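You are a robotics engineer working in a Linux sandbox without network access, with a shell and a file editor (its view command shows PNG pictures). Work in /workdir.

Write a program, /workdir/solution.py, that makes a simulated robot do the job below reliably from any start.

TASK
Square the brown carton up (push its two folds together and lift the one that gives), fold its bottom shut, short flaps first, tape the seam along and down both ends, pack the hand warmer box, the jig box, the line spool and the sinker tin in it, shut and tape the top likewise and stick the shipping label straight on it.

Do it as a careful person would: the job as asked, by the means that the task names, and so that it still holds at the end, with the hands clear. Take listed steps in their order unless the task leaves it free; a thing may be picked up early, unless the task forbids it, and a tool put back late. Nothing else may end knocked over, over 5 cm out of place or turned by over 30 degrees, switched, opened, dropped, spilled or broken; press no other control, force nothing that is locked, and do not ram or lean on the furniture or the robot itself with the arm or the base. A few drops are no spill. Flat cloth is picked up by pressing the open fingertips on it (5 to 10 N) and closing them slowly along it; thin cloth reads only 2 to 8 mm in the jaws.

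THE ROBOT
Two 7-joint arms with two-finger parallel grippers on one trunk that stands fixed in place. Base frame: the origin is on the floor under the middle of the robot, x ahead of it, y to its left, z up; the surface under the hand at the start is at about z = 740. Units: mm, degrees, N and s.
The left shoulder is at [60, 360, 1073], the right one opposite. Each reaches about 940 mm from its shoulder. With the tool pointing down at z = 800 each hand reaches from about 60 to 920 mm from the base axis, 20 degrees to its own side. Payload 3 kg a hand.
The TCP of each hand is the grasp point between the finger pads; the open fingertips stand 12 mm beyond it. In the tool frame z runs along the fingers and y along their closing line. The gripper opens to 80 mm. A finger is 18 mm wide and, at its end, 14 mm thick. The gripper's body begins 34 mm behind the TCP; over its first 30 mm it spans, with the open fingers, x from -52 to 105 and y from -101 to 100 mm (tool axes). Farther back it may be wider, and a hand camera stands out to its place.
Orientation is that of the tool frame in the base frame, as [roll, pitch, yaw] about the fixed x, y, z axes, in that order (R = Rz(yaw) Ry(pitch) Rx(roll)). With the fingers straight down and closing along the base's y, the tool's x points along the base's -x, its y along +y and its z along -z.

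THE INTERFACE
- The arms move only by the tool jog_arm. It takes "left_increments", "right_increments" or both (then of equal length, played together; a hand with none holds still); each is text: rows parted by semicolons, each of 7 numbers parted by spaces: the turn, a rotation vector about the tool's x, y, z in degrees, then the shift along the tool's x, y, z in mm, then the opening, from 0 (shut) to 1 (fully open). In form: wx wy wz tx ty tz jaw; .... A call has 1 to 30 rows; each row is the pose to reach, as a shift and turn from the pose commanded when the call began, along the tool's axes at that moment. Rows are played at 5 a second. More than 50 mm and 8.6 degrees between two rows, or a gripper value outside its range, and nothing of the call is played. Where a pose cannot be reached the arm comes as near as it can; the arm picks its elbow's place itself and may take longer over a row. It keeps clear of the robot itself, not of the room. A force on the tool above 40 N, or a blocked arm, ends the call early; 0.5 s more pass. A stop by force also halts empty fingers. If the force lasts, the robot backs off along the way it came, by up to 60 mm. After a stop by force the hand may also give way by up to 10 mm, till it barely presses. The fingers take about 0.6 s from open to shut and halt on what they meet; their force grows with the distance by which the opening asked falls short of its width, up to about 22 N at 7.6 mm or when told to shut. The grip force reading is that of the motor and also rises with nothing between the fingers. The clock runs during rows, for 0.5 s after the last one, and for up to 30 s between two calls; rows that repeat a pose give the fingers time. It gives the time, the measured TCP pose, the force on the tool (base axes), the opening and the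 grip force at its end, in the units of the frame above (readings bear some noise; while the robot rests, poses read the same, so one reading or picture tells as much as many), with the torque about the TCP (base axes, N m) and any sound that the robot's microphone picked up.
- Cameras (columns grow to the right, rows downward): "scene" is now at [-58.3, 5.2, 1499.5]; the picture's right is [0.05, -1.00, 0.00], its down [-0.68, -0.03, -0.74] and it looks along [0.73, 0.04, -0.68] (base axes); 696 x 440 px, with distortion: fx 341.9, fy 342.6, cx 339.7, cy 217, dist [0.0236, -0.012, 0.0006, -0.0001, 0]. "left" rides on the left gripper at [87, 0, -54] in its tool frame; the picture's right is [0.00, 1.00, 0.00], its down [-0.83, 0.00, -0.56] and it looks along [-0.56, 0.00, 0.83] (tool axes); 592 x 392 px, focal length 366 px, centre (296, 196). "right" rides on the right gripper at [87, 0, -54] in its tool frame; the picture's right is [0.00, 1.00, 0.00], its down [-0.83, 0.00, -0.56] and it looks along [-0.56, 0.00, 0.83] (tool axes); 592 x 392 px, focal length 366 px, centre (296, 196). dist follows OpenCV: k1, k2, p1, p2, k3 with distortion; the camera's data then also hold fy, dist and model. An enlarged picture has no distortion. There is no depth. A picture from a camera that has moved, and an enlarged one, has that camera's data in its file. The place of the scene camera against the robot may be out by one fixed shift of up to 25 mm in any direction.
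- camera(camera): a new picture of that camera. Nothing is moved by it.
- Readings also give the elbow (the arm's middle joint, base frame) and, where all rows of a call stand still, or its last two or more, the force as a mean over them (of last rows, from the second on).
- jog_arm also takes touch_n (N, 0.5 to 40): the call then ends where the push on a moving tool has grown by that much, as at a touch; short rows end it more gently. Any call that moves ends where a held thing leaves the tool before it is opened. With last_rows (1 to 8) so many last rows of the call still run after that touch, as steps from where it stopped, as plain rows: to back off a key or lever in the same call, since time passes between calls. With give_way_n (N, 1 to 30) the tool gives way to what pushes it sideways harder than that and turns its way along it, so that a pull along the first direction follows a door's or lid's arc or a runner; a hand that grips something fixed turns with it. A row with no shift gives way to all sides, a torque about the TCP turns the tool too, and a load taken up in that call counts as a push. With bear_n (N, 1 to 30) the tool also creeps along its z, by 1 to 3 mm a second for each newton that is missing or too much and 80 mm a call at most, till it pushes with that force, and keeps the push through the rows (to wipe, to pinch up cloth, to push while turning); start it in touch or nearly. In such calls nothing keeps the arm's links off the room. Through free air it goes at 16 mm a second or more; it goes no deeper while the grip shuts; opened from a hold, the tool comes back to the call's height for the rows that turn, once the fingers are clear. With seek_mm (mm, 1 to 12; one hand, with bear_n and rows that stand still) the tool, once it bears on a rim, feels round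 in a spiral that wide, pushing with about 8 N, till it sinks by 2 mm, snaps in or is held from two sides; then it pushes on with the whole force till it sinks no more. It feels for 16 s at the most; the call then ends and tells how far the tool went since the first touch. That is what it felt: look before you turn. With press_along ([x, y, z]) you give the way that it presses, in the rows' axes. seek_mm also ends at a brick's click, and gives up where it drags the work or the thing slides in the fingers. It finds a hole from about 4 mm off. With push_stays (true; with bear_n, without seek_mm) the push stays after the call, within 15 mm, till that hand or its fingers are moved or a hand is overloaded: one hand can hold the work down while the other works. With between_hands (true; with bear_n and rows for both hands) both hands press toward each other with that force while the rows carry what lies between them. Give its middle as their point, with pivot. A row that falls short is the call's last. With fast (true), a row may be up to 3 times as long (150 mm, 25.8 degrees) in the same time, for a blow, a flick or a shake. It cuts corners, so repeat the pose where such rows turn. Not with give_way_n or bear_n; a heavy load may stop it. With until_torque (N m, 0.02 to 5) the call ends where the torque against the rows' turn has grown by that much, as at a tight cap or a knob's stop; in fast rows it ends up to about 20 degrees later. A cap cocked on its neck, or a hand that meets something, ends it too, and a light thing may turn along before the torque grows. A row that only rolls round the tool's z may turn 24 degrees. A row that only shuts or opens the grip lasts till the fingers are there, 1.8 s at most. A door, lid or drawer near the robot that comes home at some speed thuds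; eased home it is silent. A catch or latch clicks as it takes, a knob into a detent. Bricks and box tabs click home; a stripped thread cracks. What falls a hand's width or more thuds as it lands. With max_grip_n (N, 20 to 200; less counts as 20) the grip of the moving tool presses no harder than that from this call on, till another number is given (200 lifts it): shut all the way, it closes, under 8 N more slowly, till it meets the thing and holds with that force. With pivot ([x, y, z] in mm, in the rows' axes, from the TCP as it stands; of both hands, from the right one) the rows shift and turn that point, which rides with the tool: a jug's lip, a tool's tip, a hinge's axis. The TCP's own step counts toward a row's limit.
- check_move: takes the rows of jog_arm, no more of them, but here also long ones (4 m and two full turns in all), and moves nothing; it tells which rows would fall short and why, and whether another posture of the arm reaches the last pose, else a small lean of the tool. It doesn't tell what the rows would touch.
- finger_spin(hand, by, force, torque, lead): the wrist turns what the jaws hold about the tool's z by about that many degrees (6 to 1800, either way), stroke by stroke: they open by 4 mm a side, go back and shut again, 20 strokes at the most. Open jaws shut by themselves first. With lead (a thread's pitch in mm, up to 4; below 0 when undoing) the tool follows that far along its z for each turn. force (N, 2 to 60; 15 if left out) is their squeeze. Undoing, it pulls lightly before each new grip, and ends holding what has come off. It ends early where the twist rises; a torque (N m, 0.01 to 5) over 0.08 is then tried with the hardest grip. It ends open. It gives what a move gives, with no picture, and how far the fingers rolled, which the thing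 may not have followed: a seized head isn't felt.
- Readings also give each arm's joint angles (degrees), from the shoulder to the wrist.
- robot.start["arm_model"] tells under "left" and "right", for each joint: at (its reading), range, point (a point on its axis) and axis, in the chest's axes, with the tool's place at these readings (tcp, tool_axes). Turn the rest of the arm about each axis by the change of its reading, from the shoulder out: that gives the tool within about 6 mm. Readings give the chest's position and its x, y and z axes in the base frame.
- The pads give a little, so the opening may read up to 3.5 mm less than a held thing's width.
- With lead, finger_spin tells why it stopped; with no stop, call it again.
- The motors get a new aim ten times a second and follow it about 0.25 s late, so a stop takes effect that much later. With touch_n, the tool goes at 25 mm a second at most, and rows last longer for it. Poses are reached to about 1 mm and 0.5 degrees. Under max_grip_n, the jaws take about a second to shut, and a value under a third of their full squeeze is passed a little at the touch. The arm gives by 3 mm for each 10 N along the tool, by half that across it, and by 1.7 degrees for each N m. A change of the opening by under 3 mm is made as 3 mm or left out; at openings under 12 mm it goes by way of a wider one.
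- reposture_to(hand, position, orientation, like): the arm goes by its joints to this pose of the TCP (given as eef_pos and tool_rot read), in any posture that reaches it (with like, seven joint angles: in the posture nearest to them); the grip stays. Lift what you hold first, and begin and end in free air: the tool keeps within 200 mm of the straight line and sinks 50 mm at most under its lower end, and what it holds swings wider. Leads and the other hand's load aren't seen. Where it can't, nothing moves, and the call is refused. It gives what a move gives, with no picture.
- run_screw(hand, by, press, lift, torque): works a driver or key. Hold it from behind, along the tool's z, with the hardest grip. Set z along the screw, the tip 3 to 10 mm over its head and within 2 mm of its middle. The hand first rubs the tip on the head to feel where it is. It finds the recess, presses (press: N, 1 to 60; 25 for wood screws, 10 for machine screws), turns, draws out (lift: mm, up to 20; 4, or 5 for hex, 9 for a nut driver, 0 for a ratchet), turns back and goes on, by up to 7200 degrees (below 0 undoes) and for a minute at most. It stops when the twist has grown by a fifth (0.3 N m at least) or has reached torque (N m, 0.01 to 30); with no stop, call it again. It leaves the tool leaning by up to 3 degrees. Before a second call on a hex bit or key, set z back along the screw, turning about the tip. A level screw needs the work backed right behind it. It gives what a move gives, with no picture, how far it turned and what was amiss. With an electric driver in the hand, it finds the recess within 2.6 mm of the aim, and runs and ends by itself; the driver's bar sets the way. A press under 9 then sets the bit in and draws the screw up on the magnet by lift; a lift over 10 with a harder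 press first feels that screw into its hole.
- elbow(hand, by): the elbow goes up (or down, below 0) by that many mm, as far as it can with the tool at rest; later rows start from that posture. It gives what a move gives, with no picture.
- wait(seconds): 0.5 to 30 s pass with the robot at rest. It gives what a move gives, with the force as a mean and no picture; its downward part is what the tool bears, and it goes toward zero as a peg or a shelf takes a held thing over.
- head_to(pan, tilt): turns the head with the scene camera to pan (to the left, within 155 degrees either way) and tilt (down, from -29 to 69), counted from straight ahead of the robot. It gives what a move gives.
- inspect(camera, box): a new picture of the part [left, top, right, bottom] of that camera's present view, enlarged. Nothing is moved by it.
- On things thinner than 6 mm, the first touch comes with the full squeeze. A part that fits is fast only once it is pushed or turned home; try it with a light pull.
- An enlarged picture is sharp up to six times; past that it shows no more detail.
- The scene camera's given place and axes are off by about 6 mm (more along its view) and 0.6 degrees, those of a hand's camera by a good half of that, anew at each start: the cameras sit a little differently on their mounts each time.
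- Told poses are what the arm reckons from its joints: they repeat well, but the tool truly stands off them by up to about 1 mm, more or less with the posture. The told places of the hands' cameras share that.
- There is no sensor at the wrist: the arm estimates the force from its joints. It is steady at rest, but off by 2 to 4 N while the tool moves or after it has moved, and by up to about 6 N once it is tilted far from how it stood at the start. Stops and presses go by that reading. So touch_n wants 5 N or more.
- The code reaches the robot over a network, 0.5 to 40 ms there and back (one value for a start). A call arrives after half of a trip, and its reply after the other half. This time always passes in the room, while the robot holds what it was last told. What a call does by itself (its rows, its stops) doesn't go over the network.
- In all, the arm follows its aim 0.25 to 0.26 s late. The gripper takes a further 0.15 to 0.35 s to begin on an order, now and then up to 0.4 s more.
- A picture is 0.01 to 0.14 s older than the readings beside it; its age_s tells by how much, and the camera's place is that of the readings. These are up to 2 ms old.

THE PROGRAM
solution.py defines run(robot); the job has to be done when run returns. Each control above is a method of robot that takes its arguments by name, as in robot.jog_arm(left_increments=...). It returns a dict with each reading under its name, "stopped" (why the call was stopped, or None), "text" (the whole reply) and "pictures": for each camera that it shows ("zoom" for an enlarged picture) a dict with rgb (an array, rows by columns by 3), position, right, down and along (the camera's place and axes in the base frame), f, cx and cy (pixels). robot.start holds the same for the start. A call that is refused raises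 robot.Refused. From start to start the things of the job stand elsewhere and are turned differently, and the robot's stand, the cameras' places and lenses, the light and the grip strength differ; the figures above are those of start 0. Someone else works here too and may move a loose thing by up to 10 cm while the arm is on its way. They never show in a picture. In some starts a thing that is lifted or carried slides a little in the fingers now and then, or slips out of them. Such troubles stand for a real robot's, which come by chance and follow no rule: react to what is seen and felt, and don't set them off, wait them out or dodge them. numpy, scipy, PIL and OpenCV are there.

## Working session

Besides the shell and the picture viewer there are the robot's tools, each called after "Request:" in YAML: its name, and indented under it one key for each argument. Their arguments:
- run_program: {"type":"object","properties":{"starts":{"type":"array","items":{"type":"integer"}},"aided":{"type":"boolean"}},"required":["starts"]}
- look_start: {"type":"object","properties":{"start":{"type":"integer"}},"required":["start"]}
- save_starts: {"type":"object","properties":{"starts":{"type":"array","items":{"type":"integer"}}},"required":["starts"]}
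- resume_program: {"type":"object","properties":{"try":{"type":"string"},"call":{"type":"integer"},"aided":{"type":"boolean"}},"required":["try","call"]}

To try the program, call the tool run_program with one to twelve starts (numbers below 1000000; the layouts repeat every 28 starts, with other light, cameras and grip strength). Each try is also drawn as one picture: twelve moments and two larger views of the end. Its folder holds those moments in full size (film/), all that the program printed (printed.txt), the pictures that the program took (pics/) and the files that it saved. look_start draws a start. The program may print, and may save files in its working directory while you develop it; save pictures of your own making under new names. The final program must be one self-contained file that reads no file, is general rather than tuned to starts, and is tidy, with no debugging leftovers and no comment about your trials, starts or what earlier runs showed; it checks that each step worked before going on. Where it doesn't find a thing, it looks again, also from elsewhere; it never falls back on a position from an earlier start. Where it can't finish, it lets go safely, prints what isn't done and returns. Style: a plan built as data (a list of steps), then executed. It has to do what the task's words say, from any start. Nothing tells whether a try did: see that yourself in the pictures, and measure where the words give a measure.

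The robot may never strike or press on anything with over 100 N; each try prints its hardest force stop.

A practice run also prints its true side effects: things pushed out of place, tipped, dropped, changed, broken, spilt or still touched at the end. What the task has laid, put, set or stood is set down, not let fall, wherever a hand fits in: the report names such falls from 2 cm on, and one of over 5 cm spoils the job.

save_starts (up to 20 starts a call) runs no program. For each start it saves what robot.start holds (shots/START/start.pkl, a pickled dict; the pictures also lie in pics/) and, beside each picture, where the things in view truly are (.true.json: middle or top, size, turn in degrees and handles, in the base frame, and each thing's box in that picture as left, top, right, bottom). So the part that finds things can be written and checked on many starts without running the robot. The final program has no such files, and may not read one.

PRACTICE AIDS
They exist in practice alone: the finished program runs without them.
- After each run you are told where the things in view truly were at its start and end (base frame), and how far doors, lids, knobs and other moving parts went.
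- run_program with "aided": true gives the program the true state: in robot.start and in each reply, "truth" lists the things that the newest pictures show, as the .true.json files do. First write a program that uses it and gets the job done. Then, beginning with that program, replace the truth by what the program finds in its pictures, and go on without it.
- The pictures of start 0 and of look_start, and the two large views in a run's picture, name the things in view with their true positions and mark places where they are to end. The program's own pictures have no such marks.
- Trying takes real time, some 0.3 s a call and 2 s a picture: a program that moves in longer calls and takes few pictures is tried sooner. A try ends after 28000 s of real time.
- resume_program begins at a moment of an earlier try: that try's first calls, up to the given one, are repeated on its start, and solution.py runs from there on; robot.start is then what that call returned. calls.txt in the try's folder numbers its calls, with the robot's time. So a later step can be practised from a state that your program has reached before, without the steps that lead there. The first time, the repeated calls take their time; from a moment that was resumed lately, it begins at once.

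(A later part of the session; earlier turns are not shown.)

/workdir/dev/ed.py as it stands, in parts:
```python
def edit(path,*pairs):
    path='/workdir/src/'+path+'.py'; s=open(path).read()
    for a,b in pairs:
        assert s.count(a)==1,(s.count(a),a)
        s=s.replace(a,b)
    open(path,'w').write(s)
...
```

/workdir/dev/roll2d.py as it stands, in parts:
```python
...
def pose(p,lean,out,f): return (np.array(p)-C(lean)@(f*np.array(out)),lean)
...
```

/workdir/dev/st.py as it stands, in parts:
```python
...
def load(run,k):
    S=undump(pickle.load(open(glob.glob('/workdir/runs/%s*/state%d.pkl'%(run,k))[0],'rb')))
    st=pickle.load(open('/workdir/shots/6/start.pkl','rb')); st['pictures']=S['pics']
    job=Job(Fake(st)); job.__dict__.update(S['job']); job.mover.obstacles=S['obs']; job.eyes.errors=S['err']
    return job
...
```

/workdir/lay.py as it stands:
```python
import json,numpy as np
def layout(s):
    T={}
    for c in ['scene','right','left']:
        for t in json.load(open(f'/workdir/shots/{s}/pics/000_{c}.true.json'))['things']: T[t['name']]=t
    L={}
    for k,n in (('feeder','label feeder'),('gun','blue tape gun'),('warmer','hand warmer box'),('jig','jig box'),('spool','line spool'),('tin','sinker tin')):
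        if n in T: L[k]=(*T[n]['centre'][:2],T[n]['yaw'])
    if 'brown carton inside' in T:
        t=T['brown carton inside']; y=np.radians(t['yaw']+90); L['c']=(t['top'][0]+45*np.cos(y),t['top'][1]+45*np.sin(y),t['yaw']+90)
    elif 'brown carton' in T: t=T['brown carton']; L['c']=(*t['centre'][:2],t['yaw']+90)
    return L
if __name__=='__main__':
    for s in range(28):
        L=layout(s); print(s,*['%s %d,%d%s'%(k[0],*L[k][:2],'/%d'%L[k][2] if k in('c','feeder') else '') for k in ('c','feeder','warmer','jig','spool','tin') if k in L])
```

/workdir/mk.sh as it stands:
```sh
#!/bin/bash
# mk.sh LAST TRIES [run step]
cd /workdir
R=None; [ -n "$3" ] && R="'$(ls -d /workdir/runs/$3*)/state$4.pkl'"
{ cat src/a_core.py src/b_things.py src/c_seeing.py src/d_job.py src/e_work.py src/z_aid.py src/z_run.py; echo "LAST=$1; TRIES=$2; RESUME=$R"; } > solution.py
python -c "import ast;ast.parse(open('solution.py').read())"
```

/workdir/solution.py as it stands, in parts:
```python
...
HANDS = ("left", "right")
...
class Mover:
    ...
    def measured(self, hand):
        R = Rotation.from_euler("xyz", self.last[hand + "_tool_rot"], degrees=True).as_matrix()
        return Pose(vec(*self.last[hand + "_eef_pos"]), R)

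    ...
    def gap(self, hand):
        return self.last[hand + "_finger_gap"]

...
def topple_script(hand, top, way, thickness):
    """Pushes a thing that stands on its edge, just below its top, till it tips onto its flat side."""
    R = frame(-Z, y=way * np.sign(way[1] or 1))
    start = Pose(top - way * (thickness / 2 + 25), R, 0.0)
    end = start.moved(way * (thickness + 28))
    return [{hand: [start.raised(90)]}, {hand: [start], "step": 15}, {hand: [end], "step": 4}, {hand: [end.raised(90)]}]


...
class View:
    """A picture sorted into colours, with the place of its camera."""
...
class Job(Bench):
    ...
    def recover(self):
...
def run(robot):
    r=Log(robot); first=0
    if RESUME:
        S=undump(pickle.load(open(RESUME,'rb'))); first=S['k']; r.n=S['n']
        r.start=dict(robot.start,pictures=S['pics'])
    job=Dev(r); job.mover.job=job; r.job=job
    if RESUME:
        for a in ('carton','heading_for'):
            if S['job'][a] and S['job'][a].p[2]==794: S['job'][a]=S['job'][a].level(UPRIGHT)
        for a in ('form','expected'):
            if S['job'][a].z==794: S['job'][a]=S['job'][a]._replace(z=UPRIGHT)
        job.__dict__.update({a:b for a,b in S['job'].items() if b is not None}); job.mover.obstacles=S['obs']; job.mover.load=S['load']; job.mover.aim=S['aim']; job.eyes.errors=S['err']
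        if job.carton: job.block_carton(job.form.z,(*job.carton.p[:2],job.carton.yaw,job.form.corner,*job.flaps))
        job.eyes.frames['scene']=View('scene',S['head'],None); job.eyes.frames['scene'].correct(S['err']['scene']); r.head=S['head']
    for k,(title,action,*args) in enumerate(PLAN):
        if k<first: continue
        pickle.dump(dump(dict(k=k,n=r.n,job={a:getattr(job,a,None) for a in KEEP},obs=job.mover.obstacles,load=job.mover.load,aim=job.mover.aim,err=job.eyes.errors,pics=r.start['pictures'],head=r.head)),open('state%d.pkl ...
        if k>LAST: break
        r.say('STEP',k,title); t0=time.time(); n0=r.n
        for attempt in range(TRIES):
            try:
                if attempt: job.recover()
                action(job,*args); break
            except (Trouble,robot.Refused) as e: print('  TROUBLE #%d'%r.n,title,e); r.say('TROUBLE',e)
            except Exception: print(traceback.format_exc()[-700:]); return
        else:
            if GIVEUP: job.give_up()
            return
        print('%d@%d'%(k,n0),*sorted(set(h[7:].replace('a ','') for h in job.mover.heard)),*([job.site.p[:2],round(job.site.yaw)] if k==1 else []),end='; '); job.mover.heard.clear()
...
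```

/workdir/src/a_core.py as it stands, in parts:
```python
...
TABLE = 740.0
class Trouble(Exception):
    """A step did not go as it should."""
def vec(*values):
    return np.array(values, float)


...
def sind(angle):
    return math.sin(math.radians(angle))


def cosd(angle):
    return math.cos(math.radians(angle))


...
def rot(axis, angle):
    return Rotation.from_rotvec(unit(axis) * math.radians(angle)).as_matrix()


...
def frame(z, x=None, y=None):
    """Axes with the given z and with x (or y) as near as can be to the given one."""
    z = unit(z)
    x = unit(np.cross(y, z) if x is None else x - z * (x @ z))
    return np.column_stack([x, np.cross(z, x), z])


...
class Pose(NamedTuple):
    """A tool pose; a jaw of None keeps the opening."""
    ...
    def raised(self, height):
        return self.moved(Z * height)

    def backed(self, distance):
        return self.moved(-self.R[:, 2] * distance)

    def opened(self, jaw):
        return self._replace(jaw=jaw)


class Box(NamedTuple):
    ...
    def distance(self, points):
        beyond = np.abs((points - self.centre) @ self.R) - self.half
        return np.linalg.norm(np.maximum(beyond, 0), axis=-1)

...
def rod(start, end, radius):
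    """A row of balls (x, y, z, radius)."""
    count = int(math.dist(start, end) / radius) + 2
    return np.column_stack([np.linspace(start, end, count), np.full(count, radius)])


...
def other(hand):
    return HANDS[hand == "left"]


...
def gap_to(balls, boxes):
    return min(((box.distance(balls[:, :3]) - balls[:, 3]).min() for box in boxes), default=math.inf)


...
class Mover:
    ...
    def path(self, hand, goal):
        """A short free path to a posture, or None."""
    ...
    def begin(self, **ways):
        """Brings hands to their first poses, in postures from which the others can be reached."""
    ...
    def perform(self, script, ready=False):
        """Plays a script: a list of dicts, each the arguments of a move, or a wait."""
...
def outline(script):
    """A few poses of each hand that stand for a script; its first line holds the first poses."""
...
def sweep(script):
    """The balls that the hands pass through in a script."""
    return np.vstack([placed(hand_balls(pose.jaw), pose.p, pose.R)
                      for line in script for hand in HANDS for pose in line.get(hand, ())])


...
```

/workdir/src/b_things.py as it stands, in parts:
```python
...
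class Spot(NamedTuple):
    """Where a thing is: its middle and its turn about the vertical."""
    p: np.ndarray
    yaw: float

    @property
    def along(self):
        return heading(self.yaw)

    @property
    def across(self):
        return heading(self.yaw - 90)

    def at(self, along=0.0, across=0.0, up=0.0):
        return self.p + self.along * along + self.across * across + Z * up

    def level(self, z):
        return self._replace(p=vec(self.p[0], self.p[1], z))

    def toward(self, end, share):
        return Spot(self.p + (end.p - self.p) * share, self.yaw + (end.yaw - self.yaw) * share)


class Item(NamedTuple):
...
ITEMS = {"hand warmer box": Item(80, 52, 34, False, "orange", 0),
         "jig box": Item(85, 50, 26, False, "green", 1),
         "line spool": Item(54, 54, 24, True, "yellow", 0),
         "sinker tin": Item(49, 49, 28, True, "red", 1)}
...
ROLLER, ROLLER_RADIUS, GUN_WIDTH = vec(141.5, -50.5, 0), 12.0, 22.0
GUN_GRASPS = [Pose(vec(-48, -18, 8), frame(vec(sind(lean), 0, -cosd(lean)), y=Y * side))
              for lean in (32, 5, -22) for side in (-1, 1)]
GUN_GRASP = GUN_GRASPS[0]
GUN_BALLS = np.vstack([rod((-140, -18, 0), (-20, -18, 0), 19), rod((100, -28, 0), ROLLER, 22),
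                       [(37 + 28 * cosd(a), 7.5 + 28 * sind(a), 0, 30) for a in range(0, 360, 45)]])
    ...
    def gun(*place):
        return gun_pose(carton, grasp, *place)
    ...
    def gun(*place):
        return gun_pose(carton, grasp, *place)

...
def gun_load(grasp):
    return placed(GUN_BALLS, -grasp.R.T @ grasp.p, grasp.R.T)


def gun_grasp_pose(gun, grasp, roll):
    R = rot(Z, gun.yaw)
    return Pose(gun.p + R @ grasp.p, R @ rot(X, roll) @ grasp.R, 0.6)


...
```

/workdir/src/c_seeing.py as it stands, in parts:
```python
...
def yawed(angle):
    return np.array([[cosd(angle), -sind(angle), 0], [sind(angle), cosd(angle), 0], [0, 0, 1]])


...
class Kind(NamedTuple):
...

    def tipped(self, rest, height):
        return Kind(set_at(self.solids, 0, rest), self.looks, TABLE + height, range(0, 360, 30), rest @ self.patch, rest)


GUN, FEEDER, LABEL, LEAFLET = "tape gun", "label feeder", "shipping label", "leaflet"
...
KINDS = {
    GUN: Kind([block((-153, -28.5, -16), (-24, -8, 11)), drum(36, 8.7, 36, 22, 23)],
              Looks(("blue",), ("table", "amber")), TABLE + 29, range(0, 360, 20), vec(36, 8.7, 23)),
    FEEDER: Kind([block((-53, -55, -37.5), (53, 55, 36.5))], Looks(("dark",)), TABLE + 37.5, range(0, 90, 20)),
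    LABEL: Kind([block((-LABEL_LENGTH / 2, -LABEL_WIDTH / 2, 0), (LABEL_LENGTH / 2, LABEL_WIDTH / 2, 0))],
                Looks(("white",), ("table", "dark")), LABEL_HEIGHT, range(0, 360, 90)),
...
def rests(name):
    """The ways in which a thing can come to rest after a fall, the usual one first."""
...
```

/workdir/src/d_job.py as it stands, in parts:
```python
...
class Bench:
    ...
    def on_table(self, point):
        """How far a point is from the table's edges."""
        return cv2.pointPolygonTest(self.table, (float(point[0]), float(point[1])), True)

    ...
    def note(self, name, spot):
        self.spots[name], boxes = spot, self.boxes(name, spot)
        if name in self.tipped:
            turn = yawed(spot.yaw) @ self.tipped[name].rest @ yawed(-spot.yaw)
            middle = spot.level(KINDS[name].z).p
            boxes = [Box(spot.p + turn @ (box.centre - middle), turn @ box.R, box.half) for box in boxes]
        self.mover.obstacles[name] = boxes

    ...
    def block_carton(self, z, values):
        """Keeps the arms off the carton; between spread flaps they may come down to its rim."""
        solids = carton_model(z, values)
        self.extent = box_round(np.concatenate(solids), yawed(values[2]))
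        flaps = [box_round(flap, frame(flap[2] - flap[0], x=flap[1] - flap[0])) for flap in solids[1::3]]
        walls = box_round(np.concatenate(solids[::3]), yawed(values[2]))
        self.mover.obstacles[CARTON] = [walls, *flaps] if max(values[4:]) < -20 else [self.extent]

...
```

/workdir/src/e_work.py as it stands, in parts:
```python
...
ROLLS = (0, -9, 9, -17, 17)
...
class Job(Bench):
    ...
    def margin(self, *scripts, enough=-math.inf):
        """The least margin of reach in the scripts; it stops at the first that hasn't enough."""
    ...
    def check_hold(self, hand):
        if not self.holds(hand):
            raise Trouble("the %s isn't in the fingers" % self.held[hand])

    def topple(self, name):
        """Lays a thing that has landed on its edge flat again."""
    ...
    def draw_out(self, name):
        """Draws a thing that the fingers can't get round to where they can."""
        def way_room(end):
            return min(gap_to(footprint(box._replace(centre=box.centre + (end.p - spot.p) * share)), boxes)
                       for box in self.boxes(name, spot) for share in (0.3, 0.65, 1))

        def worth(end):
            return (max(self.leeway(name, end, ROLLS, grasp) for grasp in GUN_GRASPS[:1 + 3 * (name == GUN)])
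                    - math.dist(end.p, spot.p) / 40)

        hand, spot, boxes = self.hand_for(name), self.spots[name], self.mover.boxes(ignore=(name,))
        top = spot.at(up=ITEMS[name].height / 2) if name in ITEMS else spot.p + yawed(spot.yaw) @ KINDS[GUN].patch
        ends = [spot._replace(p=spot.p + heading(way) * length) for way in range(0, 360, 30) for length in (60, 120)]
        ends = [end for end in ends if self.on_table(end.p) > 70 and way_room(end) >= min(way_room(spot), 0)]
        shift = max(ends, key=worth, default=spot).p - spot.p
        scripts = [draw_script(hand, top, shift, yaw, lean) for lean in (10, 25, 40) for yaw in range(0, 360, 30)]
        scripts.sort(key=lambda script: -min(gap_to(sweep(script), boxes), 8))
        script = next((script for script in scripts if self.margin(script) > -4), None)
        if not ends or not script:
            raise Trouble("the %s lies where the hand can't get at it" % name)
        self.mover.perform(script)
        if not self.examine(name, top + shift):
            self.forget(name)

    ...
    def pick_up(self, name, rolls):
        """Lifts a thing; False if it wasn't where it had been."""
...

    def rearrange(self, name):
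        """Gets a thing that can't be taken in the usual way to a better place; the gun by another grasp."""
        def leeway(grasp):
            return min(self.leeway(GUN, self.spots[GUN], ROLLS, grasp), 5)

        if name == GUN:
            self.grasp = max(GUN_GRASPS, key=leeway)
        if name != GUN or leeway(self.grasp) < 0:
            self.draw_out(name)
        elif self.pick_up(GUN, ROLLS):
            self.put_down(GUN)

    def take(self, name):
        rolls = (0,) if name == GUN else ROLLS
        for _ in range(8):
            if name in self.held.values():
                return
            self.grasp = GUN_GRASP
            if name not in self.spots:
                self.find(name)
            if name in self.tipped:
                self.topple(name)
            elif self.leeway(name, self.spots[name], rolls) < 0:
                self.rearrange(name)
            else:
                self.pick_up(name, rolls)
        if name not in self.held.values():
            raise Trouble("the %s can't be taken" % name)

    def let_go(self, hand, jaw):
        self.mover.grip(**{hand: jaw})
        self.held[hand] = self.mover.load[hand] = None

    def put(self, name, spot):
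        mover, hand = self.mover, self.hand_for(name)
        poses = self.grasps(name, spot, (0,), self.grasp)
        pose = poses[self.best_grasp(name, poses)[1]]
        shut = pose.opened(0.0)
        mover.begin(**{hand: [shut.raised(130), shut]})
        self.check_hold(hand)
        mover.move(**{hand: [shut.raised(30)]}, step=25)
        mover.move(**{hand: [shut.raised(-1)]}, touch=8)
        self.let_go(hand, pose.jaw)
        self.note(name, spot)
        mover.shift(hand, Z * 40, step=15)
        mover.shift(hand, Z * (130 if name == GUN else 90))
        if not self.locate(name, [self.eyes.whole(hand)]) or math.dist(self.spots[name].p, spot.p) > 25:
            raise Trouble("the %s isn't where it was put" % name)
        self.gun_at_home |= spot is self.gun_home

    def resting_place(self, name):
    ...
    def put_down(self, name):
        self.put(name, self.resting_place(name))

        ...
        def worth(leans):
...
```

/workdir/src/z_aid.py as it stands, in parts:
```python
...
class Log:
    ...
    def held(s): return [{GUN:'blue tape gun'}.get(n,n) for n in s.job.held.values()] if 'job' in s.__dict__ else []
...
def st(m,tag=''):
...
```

```bash
cd /workdir && sed -n 401,780p src/e_work.py
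```

```text
        self.make_room(squaring_room(place, offset, first))
        script = self.ready(lambda flat: squaring_script(flat, offset, first), Form(LYING))
        flat = self.carton.level(TABLE)
        self.mover.perform(script[:1], True)
        if not self.carton_unmoved():
            raise Trouble("the carton has been moved")
        self.mover.perform(script[1:3], True)
        if not self.mover.shift("right", flat.along * 28, touch=6, step=4):
            raise Trouble("the fingers missed the carton's folds")
        travel = (self.mover.aim["right"].p - fold_lift(flat, offset, first).p) @ flat.along
        self.mover.perform(raise_fold(flat, flat._replace(p=flat.at(travel + 9)), offset, first), True)
        self.arrive()
        self.see_carton()
        if not 80 < self.form.corner < 100:
            raise Trouble("the carton's corners are at %.0f degrees" % self.form.corner)

    def stand(self, z):
        def assess(spot):
            return min(self.standing_place(spot)[0], self.slide_leans(spot)[0])

        if self.form.z == LYING and self.standing_place(self.carton)[0] < (0 if z == UPRIGHT else -6):
            spot = self.first_fit(self.lying_places(self.site), assess, 3, 12)[1]
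            if spot:
                self.slide(spot)
        if self.form.z == LYING:
            spot = (self.standing_place(self.carton)[1] or self.site).level(z)
            self.make_room(carried(self.carton, spot))
            self.rework(lambda carton: stand_script(carton, spot), Form(z), spot)
        if self.form.z != z:
            raise Trouble("the carton doesn't stand")

    def lay_down(self):
        if self.form.z == INVERTED:
            if self.lying_place(self.carton)[0] < 3:
                self.centre()
            spot = self.lying_place(self.carton)[1]
            if not spot:
                raise Trouble("there is no place to lay the carton")
            self.make_room(carried(self.carton, spot), footprint(lying_box(spot)))
            self.rework(lambda carton: tumble_script(carton, spot), Form(LYING, 90, 90, 90), spot)
        if self.form.z != LYING:
            raise Trouble("the carton doesn't lie on its side")

    def slide_leans(self, spot):
        """The best margin for sliding the carton to a spot, and the hands' leans for it."""
        def worth(leans):
            script = slide_script(self.carton, spot, leans)
            room = np.vstack([sweep(script), carried(self.carton, spot)[-99:]])
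            return min(self.margin(script), gap_to(room, self.fixtures()))
        spot, lowest = spot.level(self.form.z), self.flaps[1::2].min()
        leans = () if lowest < -15 else (45, 25) if lowest > 60 and self.form.z != LYING else (45,)
        return max(((worth(pair), pair) for pair in itertools.product(leans, repeat=2)), default=(-math.inf, None))

    def slide(self, spot):
        spot, leans = spot.level(self.form.z), self.slide_leans(spot)[1]
        self.make_room(carried(self.carton, spot))
        self.rework(lambda carton: slide_script(carton, spot, leans, 3 + len(self.packed)), spot=spot)

    def centre(self, script_for=None):
        """Takes the carton back to its site if it has strayed, unless the script has room and reach as it is."""
        site = self.site.level(self.form.z)
        strayed = max(math.dist(self.carton.p, site.p) / 22, abs(self.carton.yaw - site.yaw) / 8)
        if strayed < 0.5:
            return
        if script_for and strayed < 2 and self.on_table(self.carton.p) > 70:
            script = script_for(self.carton)
            if gap_to(sweep(script), self.fixtures()) > 6 and self.margin(script) > 3:
                return
        if self.form.z == INVERTED and self.flaps.max() < 25:
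            if self.margin(carry_script(self.carton, site)) > -4:
                self.make_room(carried(self.carton, site))
                self.rework(lambda carton: carry_script(carton, site), spot=site)
        elif self.slide_leans(site)[0] > -4:
            self.slide(site)

    def spread(self, long):
        kind, angles = ("long", slice(0, 4, 2)) if long else ("short", slice(1, 4, 2))
        most = LONG_SPREAD if long else SHORT_SPREAD
        if self.flaps[angles].max() > -33:
            self.centre()
            self.rework(lambda carton: spread_script(carton, long, most), self.form._replace(**{kind: -0.57 * most}))
        if self.flaps[angles].max() > -33:
            raise Trouble("the %s flaps don't stay apart" % kind)

    def fold(self, long):
        def script_for(carton):
            return script(carton, min(self.flaps[angles].min(), 0))

        kind, angles = ("long", slice(0, 4, 2)) if long else ("short", slice(1, 4, 2))
        script, rest, least = (long_flaps_script, 52, 35) if long else (short_flaps_script, 87, 65)
        if self.flaps[angles].min() < least:
            self.centre(script_for)
            self.rework(script_for, self.form._replace(**{kind: rest}))
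        if self.flaps[angles].min() < least:
            raise Trouble("the %s flaps don't stay folded" % kind)

    def see_gun(self):
        """How the gun seems to have slid and tipped from the meant hold, to the hand's camera."""
        hand = self.mover.measured("right")

        def model(values):
            grasp = slid(GUN_GRASP, *values)
            R = hand.R @ grasp.R.T
            return set_at(KINDS[GUN].solids, hand.p - R @ grasp.p, R)
        looks = Looks(("blue",), ("table", "amber", "card", "white"))
        return fit([self.eyes.whole("right")], looks, model, [(0, 0, 0)], (3, 2, 2), 0.4, (0.2, 10, 0.2)).values

    def roll_tape(self):
        """Runs the gun over the seam, feeling for the first end and keeping the roller pressed on."""
        mover = self.mover
        self.ready(lambda carton: taping_script(carton, self.grasp), self.form._replace(long=90, short=90))
        self.check_hold("right")
        slip = self.see_gun() - self.gun_seen
        if DEV: print('slip',slip.round(1),end=' ')
        if np.abs(slip).max() > 8:
            raise Trouble("the tape gun has slid in the fingers")
        self.grasp = slid(GUN_GRASP, *slip * (np.abs(slip) > (3.5, 3.5, 2.5)))
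        mover.perform(tape_start_script(self.carton, self.grasp)[1:], True)
        carton = self.felt(self.carton, -self.carton.along)
        for k in range(len(tape_run_script(carton, self.grasp))):
            line = tape_run_script(carton, self.grasp)[k]
            climb, normal = line.pop("climb", False), line.pop("feel", None)
            rolled = self.roll(line)
            for _ in range(4 * climb):
                if (self.roller(mover.aim["right"]) - self.roller(mover.measured("right"))) @ carton.along > 5:
                    carton = carton._replace(p=carton.at(up=2.5))
                    if DEV: print('climb',end=' ')
                    mover.shift("right", Z * 2.5)
            if rolled and normal is not None:
                carton = self.felt(carton, normal)
        mover.heard.clear()
        for further in (0, 5, 10):
            if "snap" not in "".join(mover.heard):
                self.roll(*cut_script(carton, self.grasp, further))
        mover.perform(tape_end_script(carton, self.grasp), True)
        self.arrive()

    def roll(self, line):
        """Plays a line of the taping; False if the roller caught. The tape ties the gun to the carton, so it goes on."""
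        mover = self.mover
        try:
            mover.move(**line)
        except Trouble:
            self.check_hold("right")
            return False
        return mover.gap("right") < GUN_WIDTH + 3.5

    def roller(self, hand):
        return hand.p + hand.R @ self.grasp.R.T @ (ROLLER - self.grasp.p)

    def felt(self, carton, normal):
        """The carton, shifted so that its face with this normal lies against the roller."""
        roller = self.roller(self.mover.measured("right"))
        beyond = (roller - carton.p) @ normal - (53 + ROLLER_RADIUS if normal[2] else END)
        if DEV: print('%.1f'%beyond,end=' ')
        shift = (carton.p + normal * beyond - self.carton.p) @ yawed(carton.yaw)
        return carton._replace(p=self.carton.p + yawed(carton.yaw) @ np.clip(shift, (-17, 0, -6), (12, 0, 10)))

    def bare_places(self):
        """Those parts of the seam and of the ends that show no tape."""
        carton, views = self.carton, self.see_carton()
        places = {"the seam at %d" % along: (Z, [carton.at(along + step, 0, 53) for step in (-4, 0, 4)])
                  for along in range(-90, 91, 20)}
        for side, name in ((1, "left"), (-1, "right")):
            places["the %s end" % name] = (carton.along * side,
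                                           [carton.at(HALF_LENGTH * side, 0, 53 - down) for down in (24, 28, 32)])
        bare = []
        for name, (normal, points) in places.items():
            def squareness(view):
                return unit(view.p - points[1]) @ normal if view.shows(points[1], 20) else -1
            if max(map(squareness, views)) < 0.5:
                hand = "left" if (points[1] - carton.p) @ carton.along > 0 else "right"
                views.append(self.look_from(hand, points[1], bearing(carton.p - points[1]), 330, (50, 40)))
            view = max(views, key=squareness)
            middle, beside = (view.saturation([point + carton.across * off for point in points for off in offs])
                              for offs in ((-9, -4, 4, 9), (-52, -44, 44, 52)))
            if DEV: self.mover.robot.say('sat',name,'%.0f'%(100*(middle-beside)))
            if middle - beside < 0.07:
                bare.append(name)
        return bare

    def tape(self):
        if self.form.long < 80 or self.bare_places():
            self.centre(lambda carton: taping_script(carton, GUN_GRASP))
            self.make_room(sweep(taping_script(self.carton, GUN_GRASP)))
            self.take(GUN)
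            self.roll_tape()
            self.mover.park("left")
            self.put_down(GUN)
        bare = self.bare_places()
        if bare or self.form.long < 80:
            raise Trouble("there is no tape on " + ", ".join(bare or ["the flaps"]))

    def return_gun(self):
        self.glance()
        if not self.gun_at_home:
            self.take(GUN)
            self.put(GUN, self.gun_home)

    def is_inside(self, name):
        view = self.look_from("left", self.carton.p, self.carton.yaw - 90, 330, (12, 20))
        rows, columns = np.nonzero(view.mask(ITEMS[name].colour))
        points = view.on_level(np.column_stack([columns, rows]), TABLE + 30)
        inside = standing_box(self.carton.p, self.carton.yaw, 200, 150, 100).distance(points) == 0
        return inside.sum() * (view.depth(self.carton.p - Z * 25) / view.f) ** 2 > 150

    def pack(self, name):
        mover, item = self.mover, ITEMS[name]
        if name in self.packed:
            return
        self.take(name)
        script = self.ready(lambda carton: packing_script(carton, item))
        self.check_hold("left")
        mover.perform(script[:-1], True)
        mover.move(**script[-1])
        if mover.measured("left").p[2] - packing_pose(self.carton, item).p[2] > 14:
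            raise Trouble("the hand doesn't get down into the carton")
        self.let_go("left", (item.width + 12) / 80)
        mover.shift("left", Z * 50, step=12)
        mover.shift("left", Z * 80)
        if not self.is_inside(name):
            raise Trouble("the %s isn't in the carton" % name)
        self.packed.add(name)
        self.see_carton()

    # ---- the label

    def label_place(self):
        """Where the carton is to stand for its label, which hand takes that, and on which side its camera goes."""
        def assess(option):
            spot, hold = option
            peel, lay = peel_script(self.spots[LABEL], *hold), lay_script(spot, *hold) + dab_script(spot, hold[0])
            spare = 0 if spot is self.carton else 10
            if (gap_to(sweep(peel), [carton_box(spot, 3)]) > 10 + spare and self.on_table(spot.p) > 90 + spare
                    and gap_to(sweep(lay), self.fixtures()) > spare):
                margin = min(reach[hold], self.margin(lay))
                return margin + 4 if margin < 0 or not spare else min(margin, self.slide_leans(spot)[0])

        reach = {hold: self.margin(peel_script(self.spots[LABEL], *hold)) for hold in itertools.product(HANDS, (1, -1))}
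        spots = [Spot(self.carton.p + heading(yaw) * shift, yaw)
                 for shift in range(-260, 201, 20) for yaw in (135, 120, 110, 100, 90, 80, 70)]
        spots.sort(key=lambda spot: math.dist(spot.p, self.carton.p) + 1.5 * abs(spot.yaw - self.carton.yaw))
        options = itertools.product([self.carton] + spots, [hold for hold in reach if reach[hold] > 2])
        option = self.first_fit(options, assess, 5, 60)[1]
        if not option:
            raise Trouble("there is no room to take the label")
        return option

    def see_label(self):
        """How the label has shifted and turned in the fingers, to the other hand's and the head's cameras."""
        hand = self.mover.measured(self.label_hold[0])
        sheet = [block((-LABEL_WIDTH / 2, 0, -LABEL_LENGTH / 2), (LABEL_WIDTH / 2, 0, LABEL_LENGTH / 2))]

        def model(values):
            held = held_label(*values)
            return set_at(sheet, hand.p + hand.R @ held.p, hand.R @ held.R)
        views = self.eyes.look(hand.p + hand.R[:, 2] * 60, 130)
        found = fit(views, Looks(("white",), ("table", "card", "amber", "dark")), model,
                    [(0, 0, 0, 0)], (4, 3, 3, 4), 0.7, 1.0)
        if DEV: print('label',found.values.round(1),round(found.seen,2),round(found.wrong,2),end=' ')
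        if found.seen < 0.25 or found.wrong > 0.1 or (np.abs(found.values) > (25, 20, 20, 35)).any():
            self.held[self.label_hold[0]] = self.mover.load[self.label_hold[0]] = None
            raise Trouble("the label isn't in the fingers")
        return found.values[:3] * (np.abs(found.values[:3]) > (5, 3, 2))

    def take_label(self):
        if LABEL in self.held.values():
            return
        if LABEL not in self.spots:
            self.find(LABEL)
        for _ in range(5):
            label = self.spots[LABEL]
            spot, self.label_hold = self.label_place()
            hand = self.label_hold[0]
            if spot is not self.carton:
                self.slide(spot)
                continue
            self.mover.grip(**{hand: 1.0})
            views = [self.look_from(hand, label.p, label.yaw, 260)]
            if not self.locate(LABEL, views):
                self.find(FEEDER)
                self.find(LABEL)
            elif math.dist(label.p, self.spots[LABEL].p) < 10:
                break
        else:
            raise Trouble("the way to the label doesn't come clear")
        self.mover.perform(peel_script(self.spots[LABEL], *self.label_hold))
        self.forget(LABEL)
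        self.held[hand], self.mover.load[hand] = LABEL, rod((0, 0, 20), (0, 0, 90), 40)

    def stick_label(self):
        if not self.label_laid:
            self.take_label()
        mover, hand = self.mover, self.label_hold[0]
        if self.label_laid:
            self.rework(lambda carton: [{other(hand): [dab(facing(carton, hand), -42, 110, 0.45)]},
                                        *dab_script(carton, hand)])
        else:
            self.ready(lambda carton: lay_script(carton, *self.label_hold))
            script = lay_script(self.carton, *self.label_hold, self.see_label())
            mover.move(**script[0], step=10)
            self.label_laid, self.held[hand], mover.load[hand] = True, None, None
            mover.perform(script[1:] + dab_script(self.carton, hand), True)
        views = self.see_carton()
        meant = Spot(facing(self.carton, hand).at(0, LABEL_OFFSET), self.carton.yaw)
        kind = KINDS[LABEL]._replace(looks=Looks(("white",), ("card", "amber", "table")), z=self.carton.p[2] + 53)
        stuck = fit_kind(views, kind, [meant])
        if DEV: print('stuck',stuck and ((stuck.p-meant.p)[:2].round(1),round(stuck.yaw-meant.yaw,1)),end=' ')
        if not stuck or abs(stuck.yaw - meant.yaw) > 5 or math.dist(stuck.p[:2], meant.p[:2]) > 40:
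            self.label_laid = not self.locate(LABEL, self.eyes.look(self.spots[FEEDER].p, 130))
            raise Trouble("the label doesn't lie flat and straight on the carton")

    # ---- after trouble

    def clear_hands(self):
        """Lets go of the carton and lifts the hands off the work, the one with the tape gun first."""
        mover = self.mover
        for hand in HANDS:
            if self.held[hand] and not self.holds(hand):
                self.forget(self.held[hand])
                self.held[hand] = mover.load[hand] = None
        for hand in HANDS[::-1]:
            if not self.held[hand] and mover.aim[hand].jaw < 0.3:
                mover.grip(**{hand: 0.5})
            pose = mover.aim[hand]
            if clearances(*mover.body(hand), mover.boxes()).min() < 30:
                with contextlib.suppress(Trouble, mover.robot.Refused):
                    mover.move(**{hand: [pose.backed(15).raised(15), pose.backed(30).raised(130)]}, step=20)

    def recover(self):
        self.clear_hands()
        if self.carton and self.site:
            self.see_carton()
            self.glance()
            for name in {*ITEMS, GUN} & {*self.held.values()}:
                self.put_down(name)
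            for name in {*ITEMS, GUN} - {*self.spots, *self.packed}:
                if name in ITEMS and self.form.z == UPRIGHT and self.is_inside(name):
                    self.packed.add(name)
                else:
                    self.find(name)

    def give_up(self):
        """Sets down what the hands hold, and takes them out of the way."""
        self.clear_hands()
        for name in self.held.values():
            with contextlib.suppress(Trouble, self.mover.robot.Refused):
                if name == GUN:
                    self.put(GUN, self.gun_home)
                elif name in ITEMS:
                    self.put(name, self.free_spot(name, footprint(self.extent)))
        with contextlib.suppress(Trouble, self.mover.robot.Refused):
            self.mover.park(*HANDS)


ATTEMPTS = 5
PLAN = [
    ("find the things", Job.survey),
    ("choose a place to work", Job.choose_site),
    ("square the carton up", Job.square_up),
    ("stand it bottom up", Job.stand, INVERTED),
    ("fold the short bottom flaps", Job.fold, False),
    ("fold the long bottom flaps", Job.fold, True),
    ("tape the bottom", Job.tape),
    ("lay it on its side", Job.lay_down),
    ("stand it upright", Job.stand, UPRIGHT),
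    ("bend the short top flaps apart", Job.spread, False),
    ("bend the long top flaps apart", Job.spread, True),
    *[("pack the " + name, Job.pack, name) for name in ITEMS],
    ("fold the short top flaps", Job.fold, False),
    ("fold the long top flaps", Job.fold, True),
    ("tape the top", Job.tape),
    ("stick the label on", Job.stick_label),
    ("put the tape gun back", Job.return_gun)]
```

```bash
cd /workdir && cat dev/ed.py dev/st.py dev/all28.py dev/lg.sh dev/pc.py; ls runs | tail -12
```

```text
def edit(path,*pairs):
    path='/workdir/src/'+path+'.py'; s=open(path).read()
    for a,b in pairs:
        assert s.count(a)==1,(s.count(a),a)
        s=s.replace(a,b)
    open(path,'w').write(s)
def cut(path,start,end,new=''):
    path='/workdir/src/'+path+'.py'; s=open(path).read()
    assert s.count(start)==1,(s.count(start),start)
    i=s.index(start); j=s.index(end,i+1) if end else len(s)
    open(path,'w').write(s[:i]+new+s[j:])
import sys,glob; sys.path.insert(0,'/workdir')
exec(open('/workdir/solution.py').read())
class Fake:
    Refused=Exception
    def __init__(s,start): s.start=start; s.now={}
    def say(s,*a): pass
def load(run,k):
    S=undump(pickle.load(open(glob.glob('/workdir/runs/%s*/state%d.pkl'%(run,k))[0],'rb')))
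    st=pickle.load(open('/workdir/shots/6/start.pkl','rb')); st['pictures']=S['pics']
    job=Job(Fake(st)); job.__dict__.update(S['job']); job.mover.obstacles=S['obs']; job.eyes.errors=S['err']
    return job
def pic(f):
    import json; from PIL import Image
    d=json.load(open(f[:-4]+'.json')); d['rgb']=np.array(Image.open(f).convert('RGB')); return d
exec(open('/workdir/dev/st.py').read())
from lay import layout
import multiprocessing as mp
def make(s):
    st=pickle.load(open('/workdir/shots/%d/start.pkl'%s,'rb')); job=Job(Fake(st)); L=layout(s)
    v=job.eyes.frames['scene']; job.table=table_outline(v)
    x,y,a=L['c']; job.note_carton(FLAT,(x,y,a+90,2,0,0,0,0)); job.heading_for=job.carton
    f=x-187+14; c=Spot(vec(x,y,0),a)
    job.table=np.float32([c.at(u,w)[:2] for u,w in ((-173,-560+y),(-173,930+y),(500,930+y),(500,-560+y))])
    for k,n in (('warmer','hand warmer box'),('jig','jig box'),('spool','line spool'),('tin','sinker tin'),('gun',GUN)):
        if k in L: job.note(n,Spot(vec(*L[k][:2],KINDS[n].z),L[k][2]))
    if GUN not in job.spots: job.note(GUN,Spot(vec(x,y-380,769),0))
    T={t['name']:t for c in ('scene','left','right') for t in __import__('json').load(open('/workdir/shots/%d/pics/000_%s.true.json'%(s,c)))['things']}
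    t=T['shipping label']; lab=Spot(vec(*t['centre']),t['yaw']+90); job.note(LABEL,lab); job.note(FEEDER,Spot(lab.at(26),lab.yaw).level(777.5))
    return job
def one(s):
    job=make(s); t0=time.time(); o='%2d c%s f%s'%(s,job.carton.p[:2].round(),job.spots[FEEDER].p[:2].round())
    try:
        job.choose_site(); S=job.site; o+=' site %d,%d,%d m%.0f'%(*S.p[:2],S.yaw,job.margin(*work_scripts(S)))
        p,off,e=job.squaring_place(); o+=' sq %s %d'%((p.p-job.carton.p)[:2].round() if e else '-',off)
        m,sp=job.standing_place(p.level(LYING)); o+=' st %.0f %s'%(m,sp and round(sp.p[1]-S.p[1]))
        m,ly=job.lying_place(S); sp=job.standing_place(ly)[1]; o+=' ly %.0f %d'%(m,sp.p[1]-S.p[1])
        job.note_carton(Form(UPRIGHT),(*sp.p[:2],S.yaw,90,0,0,0,0)); o+=' sl %.0f'%job.slide_leans(S)[0]
        job.note_carton(Form(UPRIGHT,90,90,90),(*S.p[:2],S.yaw-5,90,90,90,90,90)); sp,side=job.label_place()
        o+=' label %s %s%d'%('-' if sp is job.carton else '%d,%d,%d'%(*sp.p[:2],sp.yaw),side[0][0],side[1])
    except Trouble as e: o+=' TROUBLE %s'%e
    return o+' %.0fs'%(time.time()-t0)
if __name__=='__main__':
    for o in mp.Pool(2).imap(one,eval(sys.argv[1])): print(o,flush=True)
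#!/bin/bash
# lg.sh run from to : compact log
awk -v a=$2 -v b=$3 '/^[0-9]/{n=$1} n>=a&&n<=b' /workdir/runs/$1*/log.txt | grep -v "^# sat \|^[0-9]* t[0-9]* \(rep\|ins\|cam\)\|${4:-^# SEEN}" | sed 's/ q[-0-9,]*//g; s/ t[0-9]* jog//; s/(the readings.*//; s/ | $//' | cut -c1-170
import sys,glob,re
from PIL import Image,ImageEnhance
# pc.py run:call ... : the picture taken at that logged call (matched by order), centre crop
out=[]
for a in sys.argv[1:]:
    run,call,*z=a.split(':'); d=glob.glob('/workdir/runs/%s*'%run)[0]
    calls=[int(l.split()[0]) for l in open(d+'/log.txt') if re.match(r'\d+ t\d+ (ins|cam)',l)]
    fs=[f for f in sorted(glob.glob(d+'/pics/*.png'),key=lambda f:int(f.split('/')[-1].split('_')[0]))]
    k=min(range(len(calls)),key=lambda k:abs(calls[k]-int(call)))
    f=fs[k-len(calls)]; print(calls[k],f.split('/')[-1],end='; ')
    i=Image.open(f).convert('RGB'); w,h=i.size; s=int(h*(float(z[0]) if z else .42))
    out.append(ImageEnhance.Brightness(i.crop((w//2-s,h//2-s,w//2+s,h//2+s)).resize((400,400),Image.LANCZOS)).enhance(1.3))
W=Image.new('RGB',(400*min(3,len(out)),400*((len(out)+2)//3)))
for n,i in enumerate(out): W.paste(i,(400*(n%3),400*(n//3)))
W.save('/workdir/pics/m.png')
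064_start14
064_start8
065_start0
065_start1
065_start8
066_start2
067_start2
067_start3
067_start4
067_start7
068_start3
069_start4
```

```bash
cd /workdir && cat > /tmp/e1.py <<'EOF'
import sys; sys.path.insert(0,'/workdir/dev')
from ed import *
edit('b_things',
('''GUN_GRASPS = [Pose(vec(-48, -18, 8), frame(vec(sind(lean), 0, -cosd(lean)), y=Y * side))
              for lean in (32, 5, -22) for side in (-1, 1)]
GUN_GRASP = GUN_GRASPS[0]
''','''HANDLE = vec(-48, -18, -2.5)
GUN_GRASPS = [Pose(HANDLE + Z * 10.5, frame(vec(sind(lean), 0, -cosd(lean)), y=Y * side))
              for lean, side in ((32, -1), (5, -1), (5, 1), (-12, 1))]
GUN_GRASP = GUN_GRASPS[0]
'''),
('''def gun_grasp_pose(gun, grasp, roll):
    R = rot(Z, gun.yaw)
    return Pose(gun.p + R @ grasp.p, R @ rot(X, roll) @ grasp.R, 0.6)
''','''def overturned(grasp):
    """The same hold from the other side of the gun."""
    return Pose(HANDLE + rot(X, 180) @ (grasp.p - HANDLE), rot(X, 180) @ grasp.R)


def is_overturned(grasp):
    return grasp.R[2, 2] > 0


OVERTURNED_GRASPS = [overturned(GUN_GRASPS[k]) for k in (1, 0, 2)]


def gun_grasp_pose(gun, grasp, roll):
    R = rot(Z, gun.yaw) @ rot(X, 180 * is_overturned(grasp))
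    return Pose(gun.p + R @ grasp.p, R @ rot(X, roll) @ grasp.R, 0.6)


def turning_scripts(handle, side):
    """The left hand takes the hanging gun by its butt, turns it half round, and the right takes it back."""
    R, grasp = frame(handle.along, x=-Z), OVERTURNED_GRASPS[0]
    right = Pose(handle.p + R @ (grasp.p - HANDLE), R @ grasp.R, 0.6)
    left = Pose(handle.at(up=92), frame(-Z, x=handle.along * side), 0.0)
    turned = [left._replace(R=rot(Z, angle) @ left.R) for angle in range(30, 181, 30)]
    return ([dict(left=[left.raised(80).opened(0.6)], right=[right.opened(0.0)]),
             dict(left=[left.opened(0.6)], step=10, touch=9), dict(left=[left] * 4)],
            [dict(right=[right.backed(100)], step=15), dict(left=turned), dict(right=[right], step=12),
             dict(right=[right.opened(0.0)] * 4)],
            [dict(left=[turned[-1].raised(80).opened(0.6)], step=15)])
'''))
EOF
python /tmp/e1.py; ./mk.sh 99 4
cat > /tmp/t1.py <<'EOF'
exec(open('/workdir/dev/st.py').read())
job=load('067_start4',17)
job.block_carton(job.form.z,(*job.carton.p[:2],job.carton.yaw,job.form.corner,*job.flaps))
print(job.carton,job.extent.half)
job.mover.obstacles={k:v for k,v in job.mover.obstacles.items() if k in (LEAFLET,)}
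t0=time.time()
for z in (1060,1180,1250):
  for x,y in ((450,-150),(550,-100),(450,50),(600,50),(500,250),(650,250)):
    o=[]
    for yaw in (20,50,80,110):
        best=max((job.margin(sum(turning_scripts(Spot(vec(x,y,z),yaw),s),[])),s) for s in (1,-1))
        o.append('%4.0f(%2d)'%best)
    print(z,x,y,*o)
print(time.time()-t0)
EOF
OMP_NUM_THREADS=1 python /tmp/t1.py
```

```text
Spot(p=array([634.73441647, -56.05714089, 792.        ]), yaw=np.float64(118.71513080916765)) [104.20352267  78.49669885  76.65896632]
1060 450 -150  -10( 1)    0( 1)    9(-1)   25(-1)
1060 550 -100 -inf( 1)   14( 1)    4( 1)   13(-1)
1060 450 50    6( 1) -inf( 1)    8(-1)   26(-1)
1060 600 50    2( 1)    8( 1)   16( 1)   15(-1)
1060 500 250    7( 1) -inf( 1)   24( 1)   12(-1)
1060 650 250    7( 1) -inf( 1)   31( 1)   10( 1)
1180 450 -150 -inf( 1) -inf( 1) -inf( 1) -inf( 1)
1180 550 -100 -inf( 1) -inf( 1) -inf( 1) -inf( 1)
1180 450 50   15( 1)   11( 1)    3(-1)   22(-1)
1180 600 50 -inf( 1) -inf( 1) -inf( 1) -inf( 1)
1180 500 250   15( 1)   10( 1)   29( 1)    9(-1)
1180 650 250    6( 1)    6( 1)    6( 1)    5( 1)
1250 450 -150 -inf( 1) -inf( 1) -inf( 1) -inf( 1)
1250 550 -100 -inf( 1) -inf( 1) -inf( 1) -inf( 1)
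1250 450 50   14( 1)   14( 1)    0( 1)   12(-1)
1250 600 50 -inf( 1) -inf( 1) -inf( 1) -inf( 1)
1250 500 250   21( 1)   20( 1)   26( 1)    6(-1)
1250 650 250 -inf( 1) -inf( 1) -inf( 1) -inf( 1)
10.577878952026367
```

```bash
cd /workdir && cat > /tmp/e2.py <<'EOF'
import sys; sys.path.insert(0,'/workdir/dev')
from ed import *
edit('e_work',
('''        def worth(end):
            return (max(self.leeway(name, end, ROLLS, grasp) for grasp in GUN_GRASPS[:1 + 3 * (name == GUN)])
                    - math.dist(end.p, spot.p) / 40)
''','''        def worth(end):
            grasps = self.gun_grasps() if name == GUN else [None]
            return max(self.leeway(name, end, ROLLS, grasp) for grasp in grasps) - math.dist(end.p, spot.p) / 40
'''),
('''        top = spot.at(up=ITEMS[name].height / 2) if name in ITEMS else spot.p + yawed(spot.yaw) @ KINDS[GUN].patch
''','''        top = (spot.at(up=ITEMS[name].height / 2) if name in ITEMS else
               spot.at(37, 7.5, 29) if name in self.tipped else spot.at(37, -7.5, 23))
'''),
('''    def rearrange(self, name):
        """Gets a thing that can't be taken in the usual way to a better place; the gun by another grasp."""
        def leeway(grasp):
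            return min(self.leeway(GUN, self.spots[GUN], ROLLS, grasp), 5)

        if name == GUN:
            self.grasp = max(GUN_GRASPS, key=leeway)
        if name != GUN or leeway(self.grasp) < 0:
            self.draw_out(name)
        elif self.pick_up(GUN, ROLLS):
            self.put_down(GUN)
''','''    def turning_place(self):
        """Scripts for turning the gun over, low above a free part of the table if they can be."""
        boxes = self.mover.boxes()
        places = itertools.product((1020, 1100, 1180), range(-200, 401, 75), range(450, 701, 50), (80, 110), (1, -1))
        for z, y, x, yaw, side in places:
            handle = Spot(vec(x, y, z), yaw)
            if self.on_table(handle.p) > 70 and self.extent.distance(handle.level(TABLE).p) > 110:
                scripts = turning_scripts(handle, side)
                room = np.vstack([sweep(sum(scripts, [])), rod(handle.p, handle.at(up=-130), 90)])
                if gap_to(room, boxes) > 25 and self.margin(sum(scripts, [])) > 6:
                    return scripts
        raise Trouble("there is no room to turn the tape gun over")

    def turn_gun_over(self):
        give, take_back, leave = self.turning_place()
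        self.mover.begin(**outline(give + take_back))
        self.check_hold("right")
        for script, hand in ((give[1:], "left"), (take_back, "right")):
            self.mover.perform(script, True)
            self.held[hand] = GUN
            self.check_hold(hand)
            self.let_go(other(hand), 0.6)
        self.grasp = overturned(self.grasp)
        self.mover.load["right"] = gun_load(self.grasp)
        self.mover.perform(leave, True)

    def gun_grasps(self):
        return OVERTURNED_GRASPS if GUN in self.tipped else GUN_GRASPS

    def rearrange(self, name):
        """Gets a thing that can't be taken in the usual way to a better place; the gun by another grasp."""
        def leeway(grasp):
            return min(self.leeway(GUN, self.spots[GUN], ROLLS, grasp), 5)

        if name == GUN:
            self.grasp = max(self.gun_grasps(), key=leeway)
        if name != GUN or leeway(self.grasp) < 0:
            self.draw_out(name)
        elif self.pick_up(GUN, ROLLS):
            if self.grasp is OVERTURNED_GRASPS[0]:
                self.turn_gun_over()
            self.put_down(GUN)
'''),
('''            if name in self.tipped:
                self.topple(name)
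            elif self.leeway(name, self.spots[name], rolls) < 0:
''','''            if name in self.tipped and self.tipped[name].on_edge:
                self.topple(name)
            elif name in self.tipped or self.leeway(name, self.spots[name], rolls) < 0:
'''),
('''        self.let_go(hand, pose.jaw)
        self.note(name, spot)
''','''        self.let_go(hand, pose.jaw)
        if name == GUN and is_overturned(self.grasp):
            self.tipped[GUN] = rests(GUN)[-1]
        self.note(name, spot)
'''),
('''        self.gun_at_home |= spot is self.gun_home
''','''        self.gun_at_home |= spot is self.gun_home and name not in self.tipped
'''),
)
edit('c_seeing',
('''    def tipped(self, rest, height):''','''    @property
    def on_edge(self):
        return abs(self.rest[2, 2]) < 0.5

    def tipped(self, rest, height):'''))
EOF
python /tmp/e2.py; ./mk.sh 99 4 067_start4 17; dev/lg.sh 069 545 640; python - <<'EOF'
import pickle
print(pickle.load(open('/workdir/runs/067_start4/state17.pkl','rb'))['n'])
EOF
```

```text
551 r4 | L 466,383,1199 F-3,-1,2 g80 R 466,-463,1198 F1,0,-0 g48
557 r5 | L 466,383,1199 F-0,1,2 g80 R 779,-612,817 F-0,1,-1 g48
559 r1 | L 466,383,1199 F-2,-1,1 g80 R 779,-612,777 F-1,0,-1 g48
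560 r4 | L 466,383,1199 F-2,-1,1 g80 R 779,-613,777 F-2,0,-0 g22
562 r4 | L 466,383,1199 F-0,-0,1 g80 R 778,-612,807 F-0,1,-6 g22
563 r4 | L 466,383,1199 F-0,-0,-0 g80 R 778,-612,906 F-1,0,-6 g22
564 l4 r4 | L 466,383,1199 F-0,-0,-0 g48 R 778,-612,906 F-1,0,-6 g22
# TROUBLE stopped (right hand): the held thing left the tool; the commanded pose is now the measured one
571 r4 | L 603,1,949 F-2,-2,0 g48 R 807,-442,1050 F1,2,-2 g40
# MOVED blue tape gun 760.0 -491.0 767.0 94.0
# fit 107868 0.91 0.001
#   C 635 -56 119 89 54 91 56 91 err [ 1.1 -0.9] -0.3 in=634,-55,748/-61
590 r4 | L 467,382,1198 F-2,2,0 g48 R 665,-501,1050 F1,2,1 g0
# MOVED blue tape gun 754.0 -495.0 769.0 94.0
592 r6 | L 467,382,1198 F0,-2,1 g48 R 811,-452,807 F1,0,5 g9 | stopped in row 5 (right hand): the force on the tool passed its limit at 64 N 
# TROUBLE stopped in row 5 (right hand): the force on the tool passed its limit at 64 N 
# MOVED blue tape gun 745.0 -499.0 769.0 99.0
593 r4 | L 467,382,1198 F-0,-1,1 g48 R 811,-452,808 F1,2,1 g40
594 r9 | L 467,382,1198 F-0,-1,-1 g48 R 810,-452,965 F0,1,-2 g40
# fit 107857 0.91 0.001
#   C 635 -56 119 89 54 91 56 92 err [ 1.1 -1.1] -0.3 in=634,-55,748/-61
603 r4 | L 467,382,1198 F-0,-1,1 g48 R 466,-463,1199 F0,-0,-0 g0
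# MOVED blue tape gun 742.0 -504.0 771.0 100.0
608 r7 | L 466,382,1198 F-1,-0,-0 g48 R 780,-452,806 F1,0,4 g0 | stopped in row 6 (right hand): the force on the tool passed its limit at 61 N 
# TROUBLE stopped in row 6 (right hand): the force on the tool passed its limit at 61 N 
# MOVED blue tape gun 734.0 -509.0 769.0 108.0
609 r4 | L 466,382,1198 F-2,-1,1 g48 R 781,-452,807 F1,1,2 g40
610 r9 | L 466,382,1198 F-2,-1,1 g48 R 781,-452,965 F-0,0,-1 g40
# fit 107658 0.91 0.001
#   C 635 -56 119 89 54 92 56 93 err [ 0.9 -0.8] -0.3 in=634,-55,748/-61
619 r4 | L 467,382,1198 F1,-2,-0 g48 R 466,-463,1199 F-1,1,-0 g0
# MOVED blue tape gun 729.0 -516.0 769.0 109.0
624 r6 | L 466,382,1198 F-0,-2,2 g48 R 763,-456,808 F-0,2,4 g9 | stopped in row 5 (right hand): the force on the tool passed its limit at 49 N 
# TROUBLE stopped in row 5 (right hand): the force on the tool passed its limit at 49 N 
550
```

```bash
cd /workdir && cat > /tmp/e3.py <<'EOF'
import sys; sys.path.insert(0,'/workdir/dev')
from ed import *
edit('b_things',
('''    return [{hand: [start.raised(90)]}, {hand: [start], "step": 15}, {hand: [end], "step": 4}, {hand: [end.raised(90)]}]
''','''    return [{hand: [start.raised(90)]}, {hand: [start], "touch": 12}, {hand: [end], "step": 4},
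            {hand: [end.raised(90)]}]
'''))
edit('z_run',
('''        job.eyes.frames['scene']=View(''','''        if AT:
            r.n=AT; job.mover.aim={h:job.mover.measured(h).opened(min(1,job.mover.gap(h)/80)) for h in HANDS}; exec(PATCH)
        job.eyes.frames['scene']=View('''),
('''                if attempt: job.recover()''','''                if attempt or (AT and k==first): job.recover()'''))
EOF
python /tmp/e3.py; sed -i 's/RESUME=\$R"/RESUME=$R; AT=${5:-0}; PATCH=\\"$6\\""/' mk.sh; cat mk.sh; ./mk.sh 17 4 067_start4 17 571 "job.forget(GUN); job.gun_at_home=False"; tail -1 solution.py; grep -n "^57[0-2]" runs/069_start4/calls.txt | cut -c1-150
```

```text
#!/bin/bash
# mk.sh LAST TRIES [run step]
cd /workdir
R=None; [ -n "$3" ] && R="'$(ls -d /workdir/runs/$3*)/state$4.pkl'"
{ cat src/a_core.py src/b_things.py src/c_seeing.py src/d_job.py src/e_work.py src/z_aid.py src/z_run.py; echo "LAST=$1; TRIES=$2; RESUME=$R; AT=${5:-0}; PATCH=\"$6\""; } > solution.py
python -c "import ast;ast.parse(open('solution.py').read())"
LAST=17; TRIES=4; RESUME='/workdir/runs/067_start4/state17.pkl'; AT=571; PATCH="job.forget(GUN); job.gun_at_home=False"
570:570 938.0 s reposture_to
571:571 939.9 s jog_arm
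572:572 942.1 s reposture_to
```

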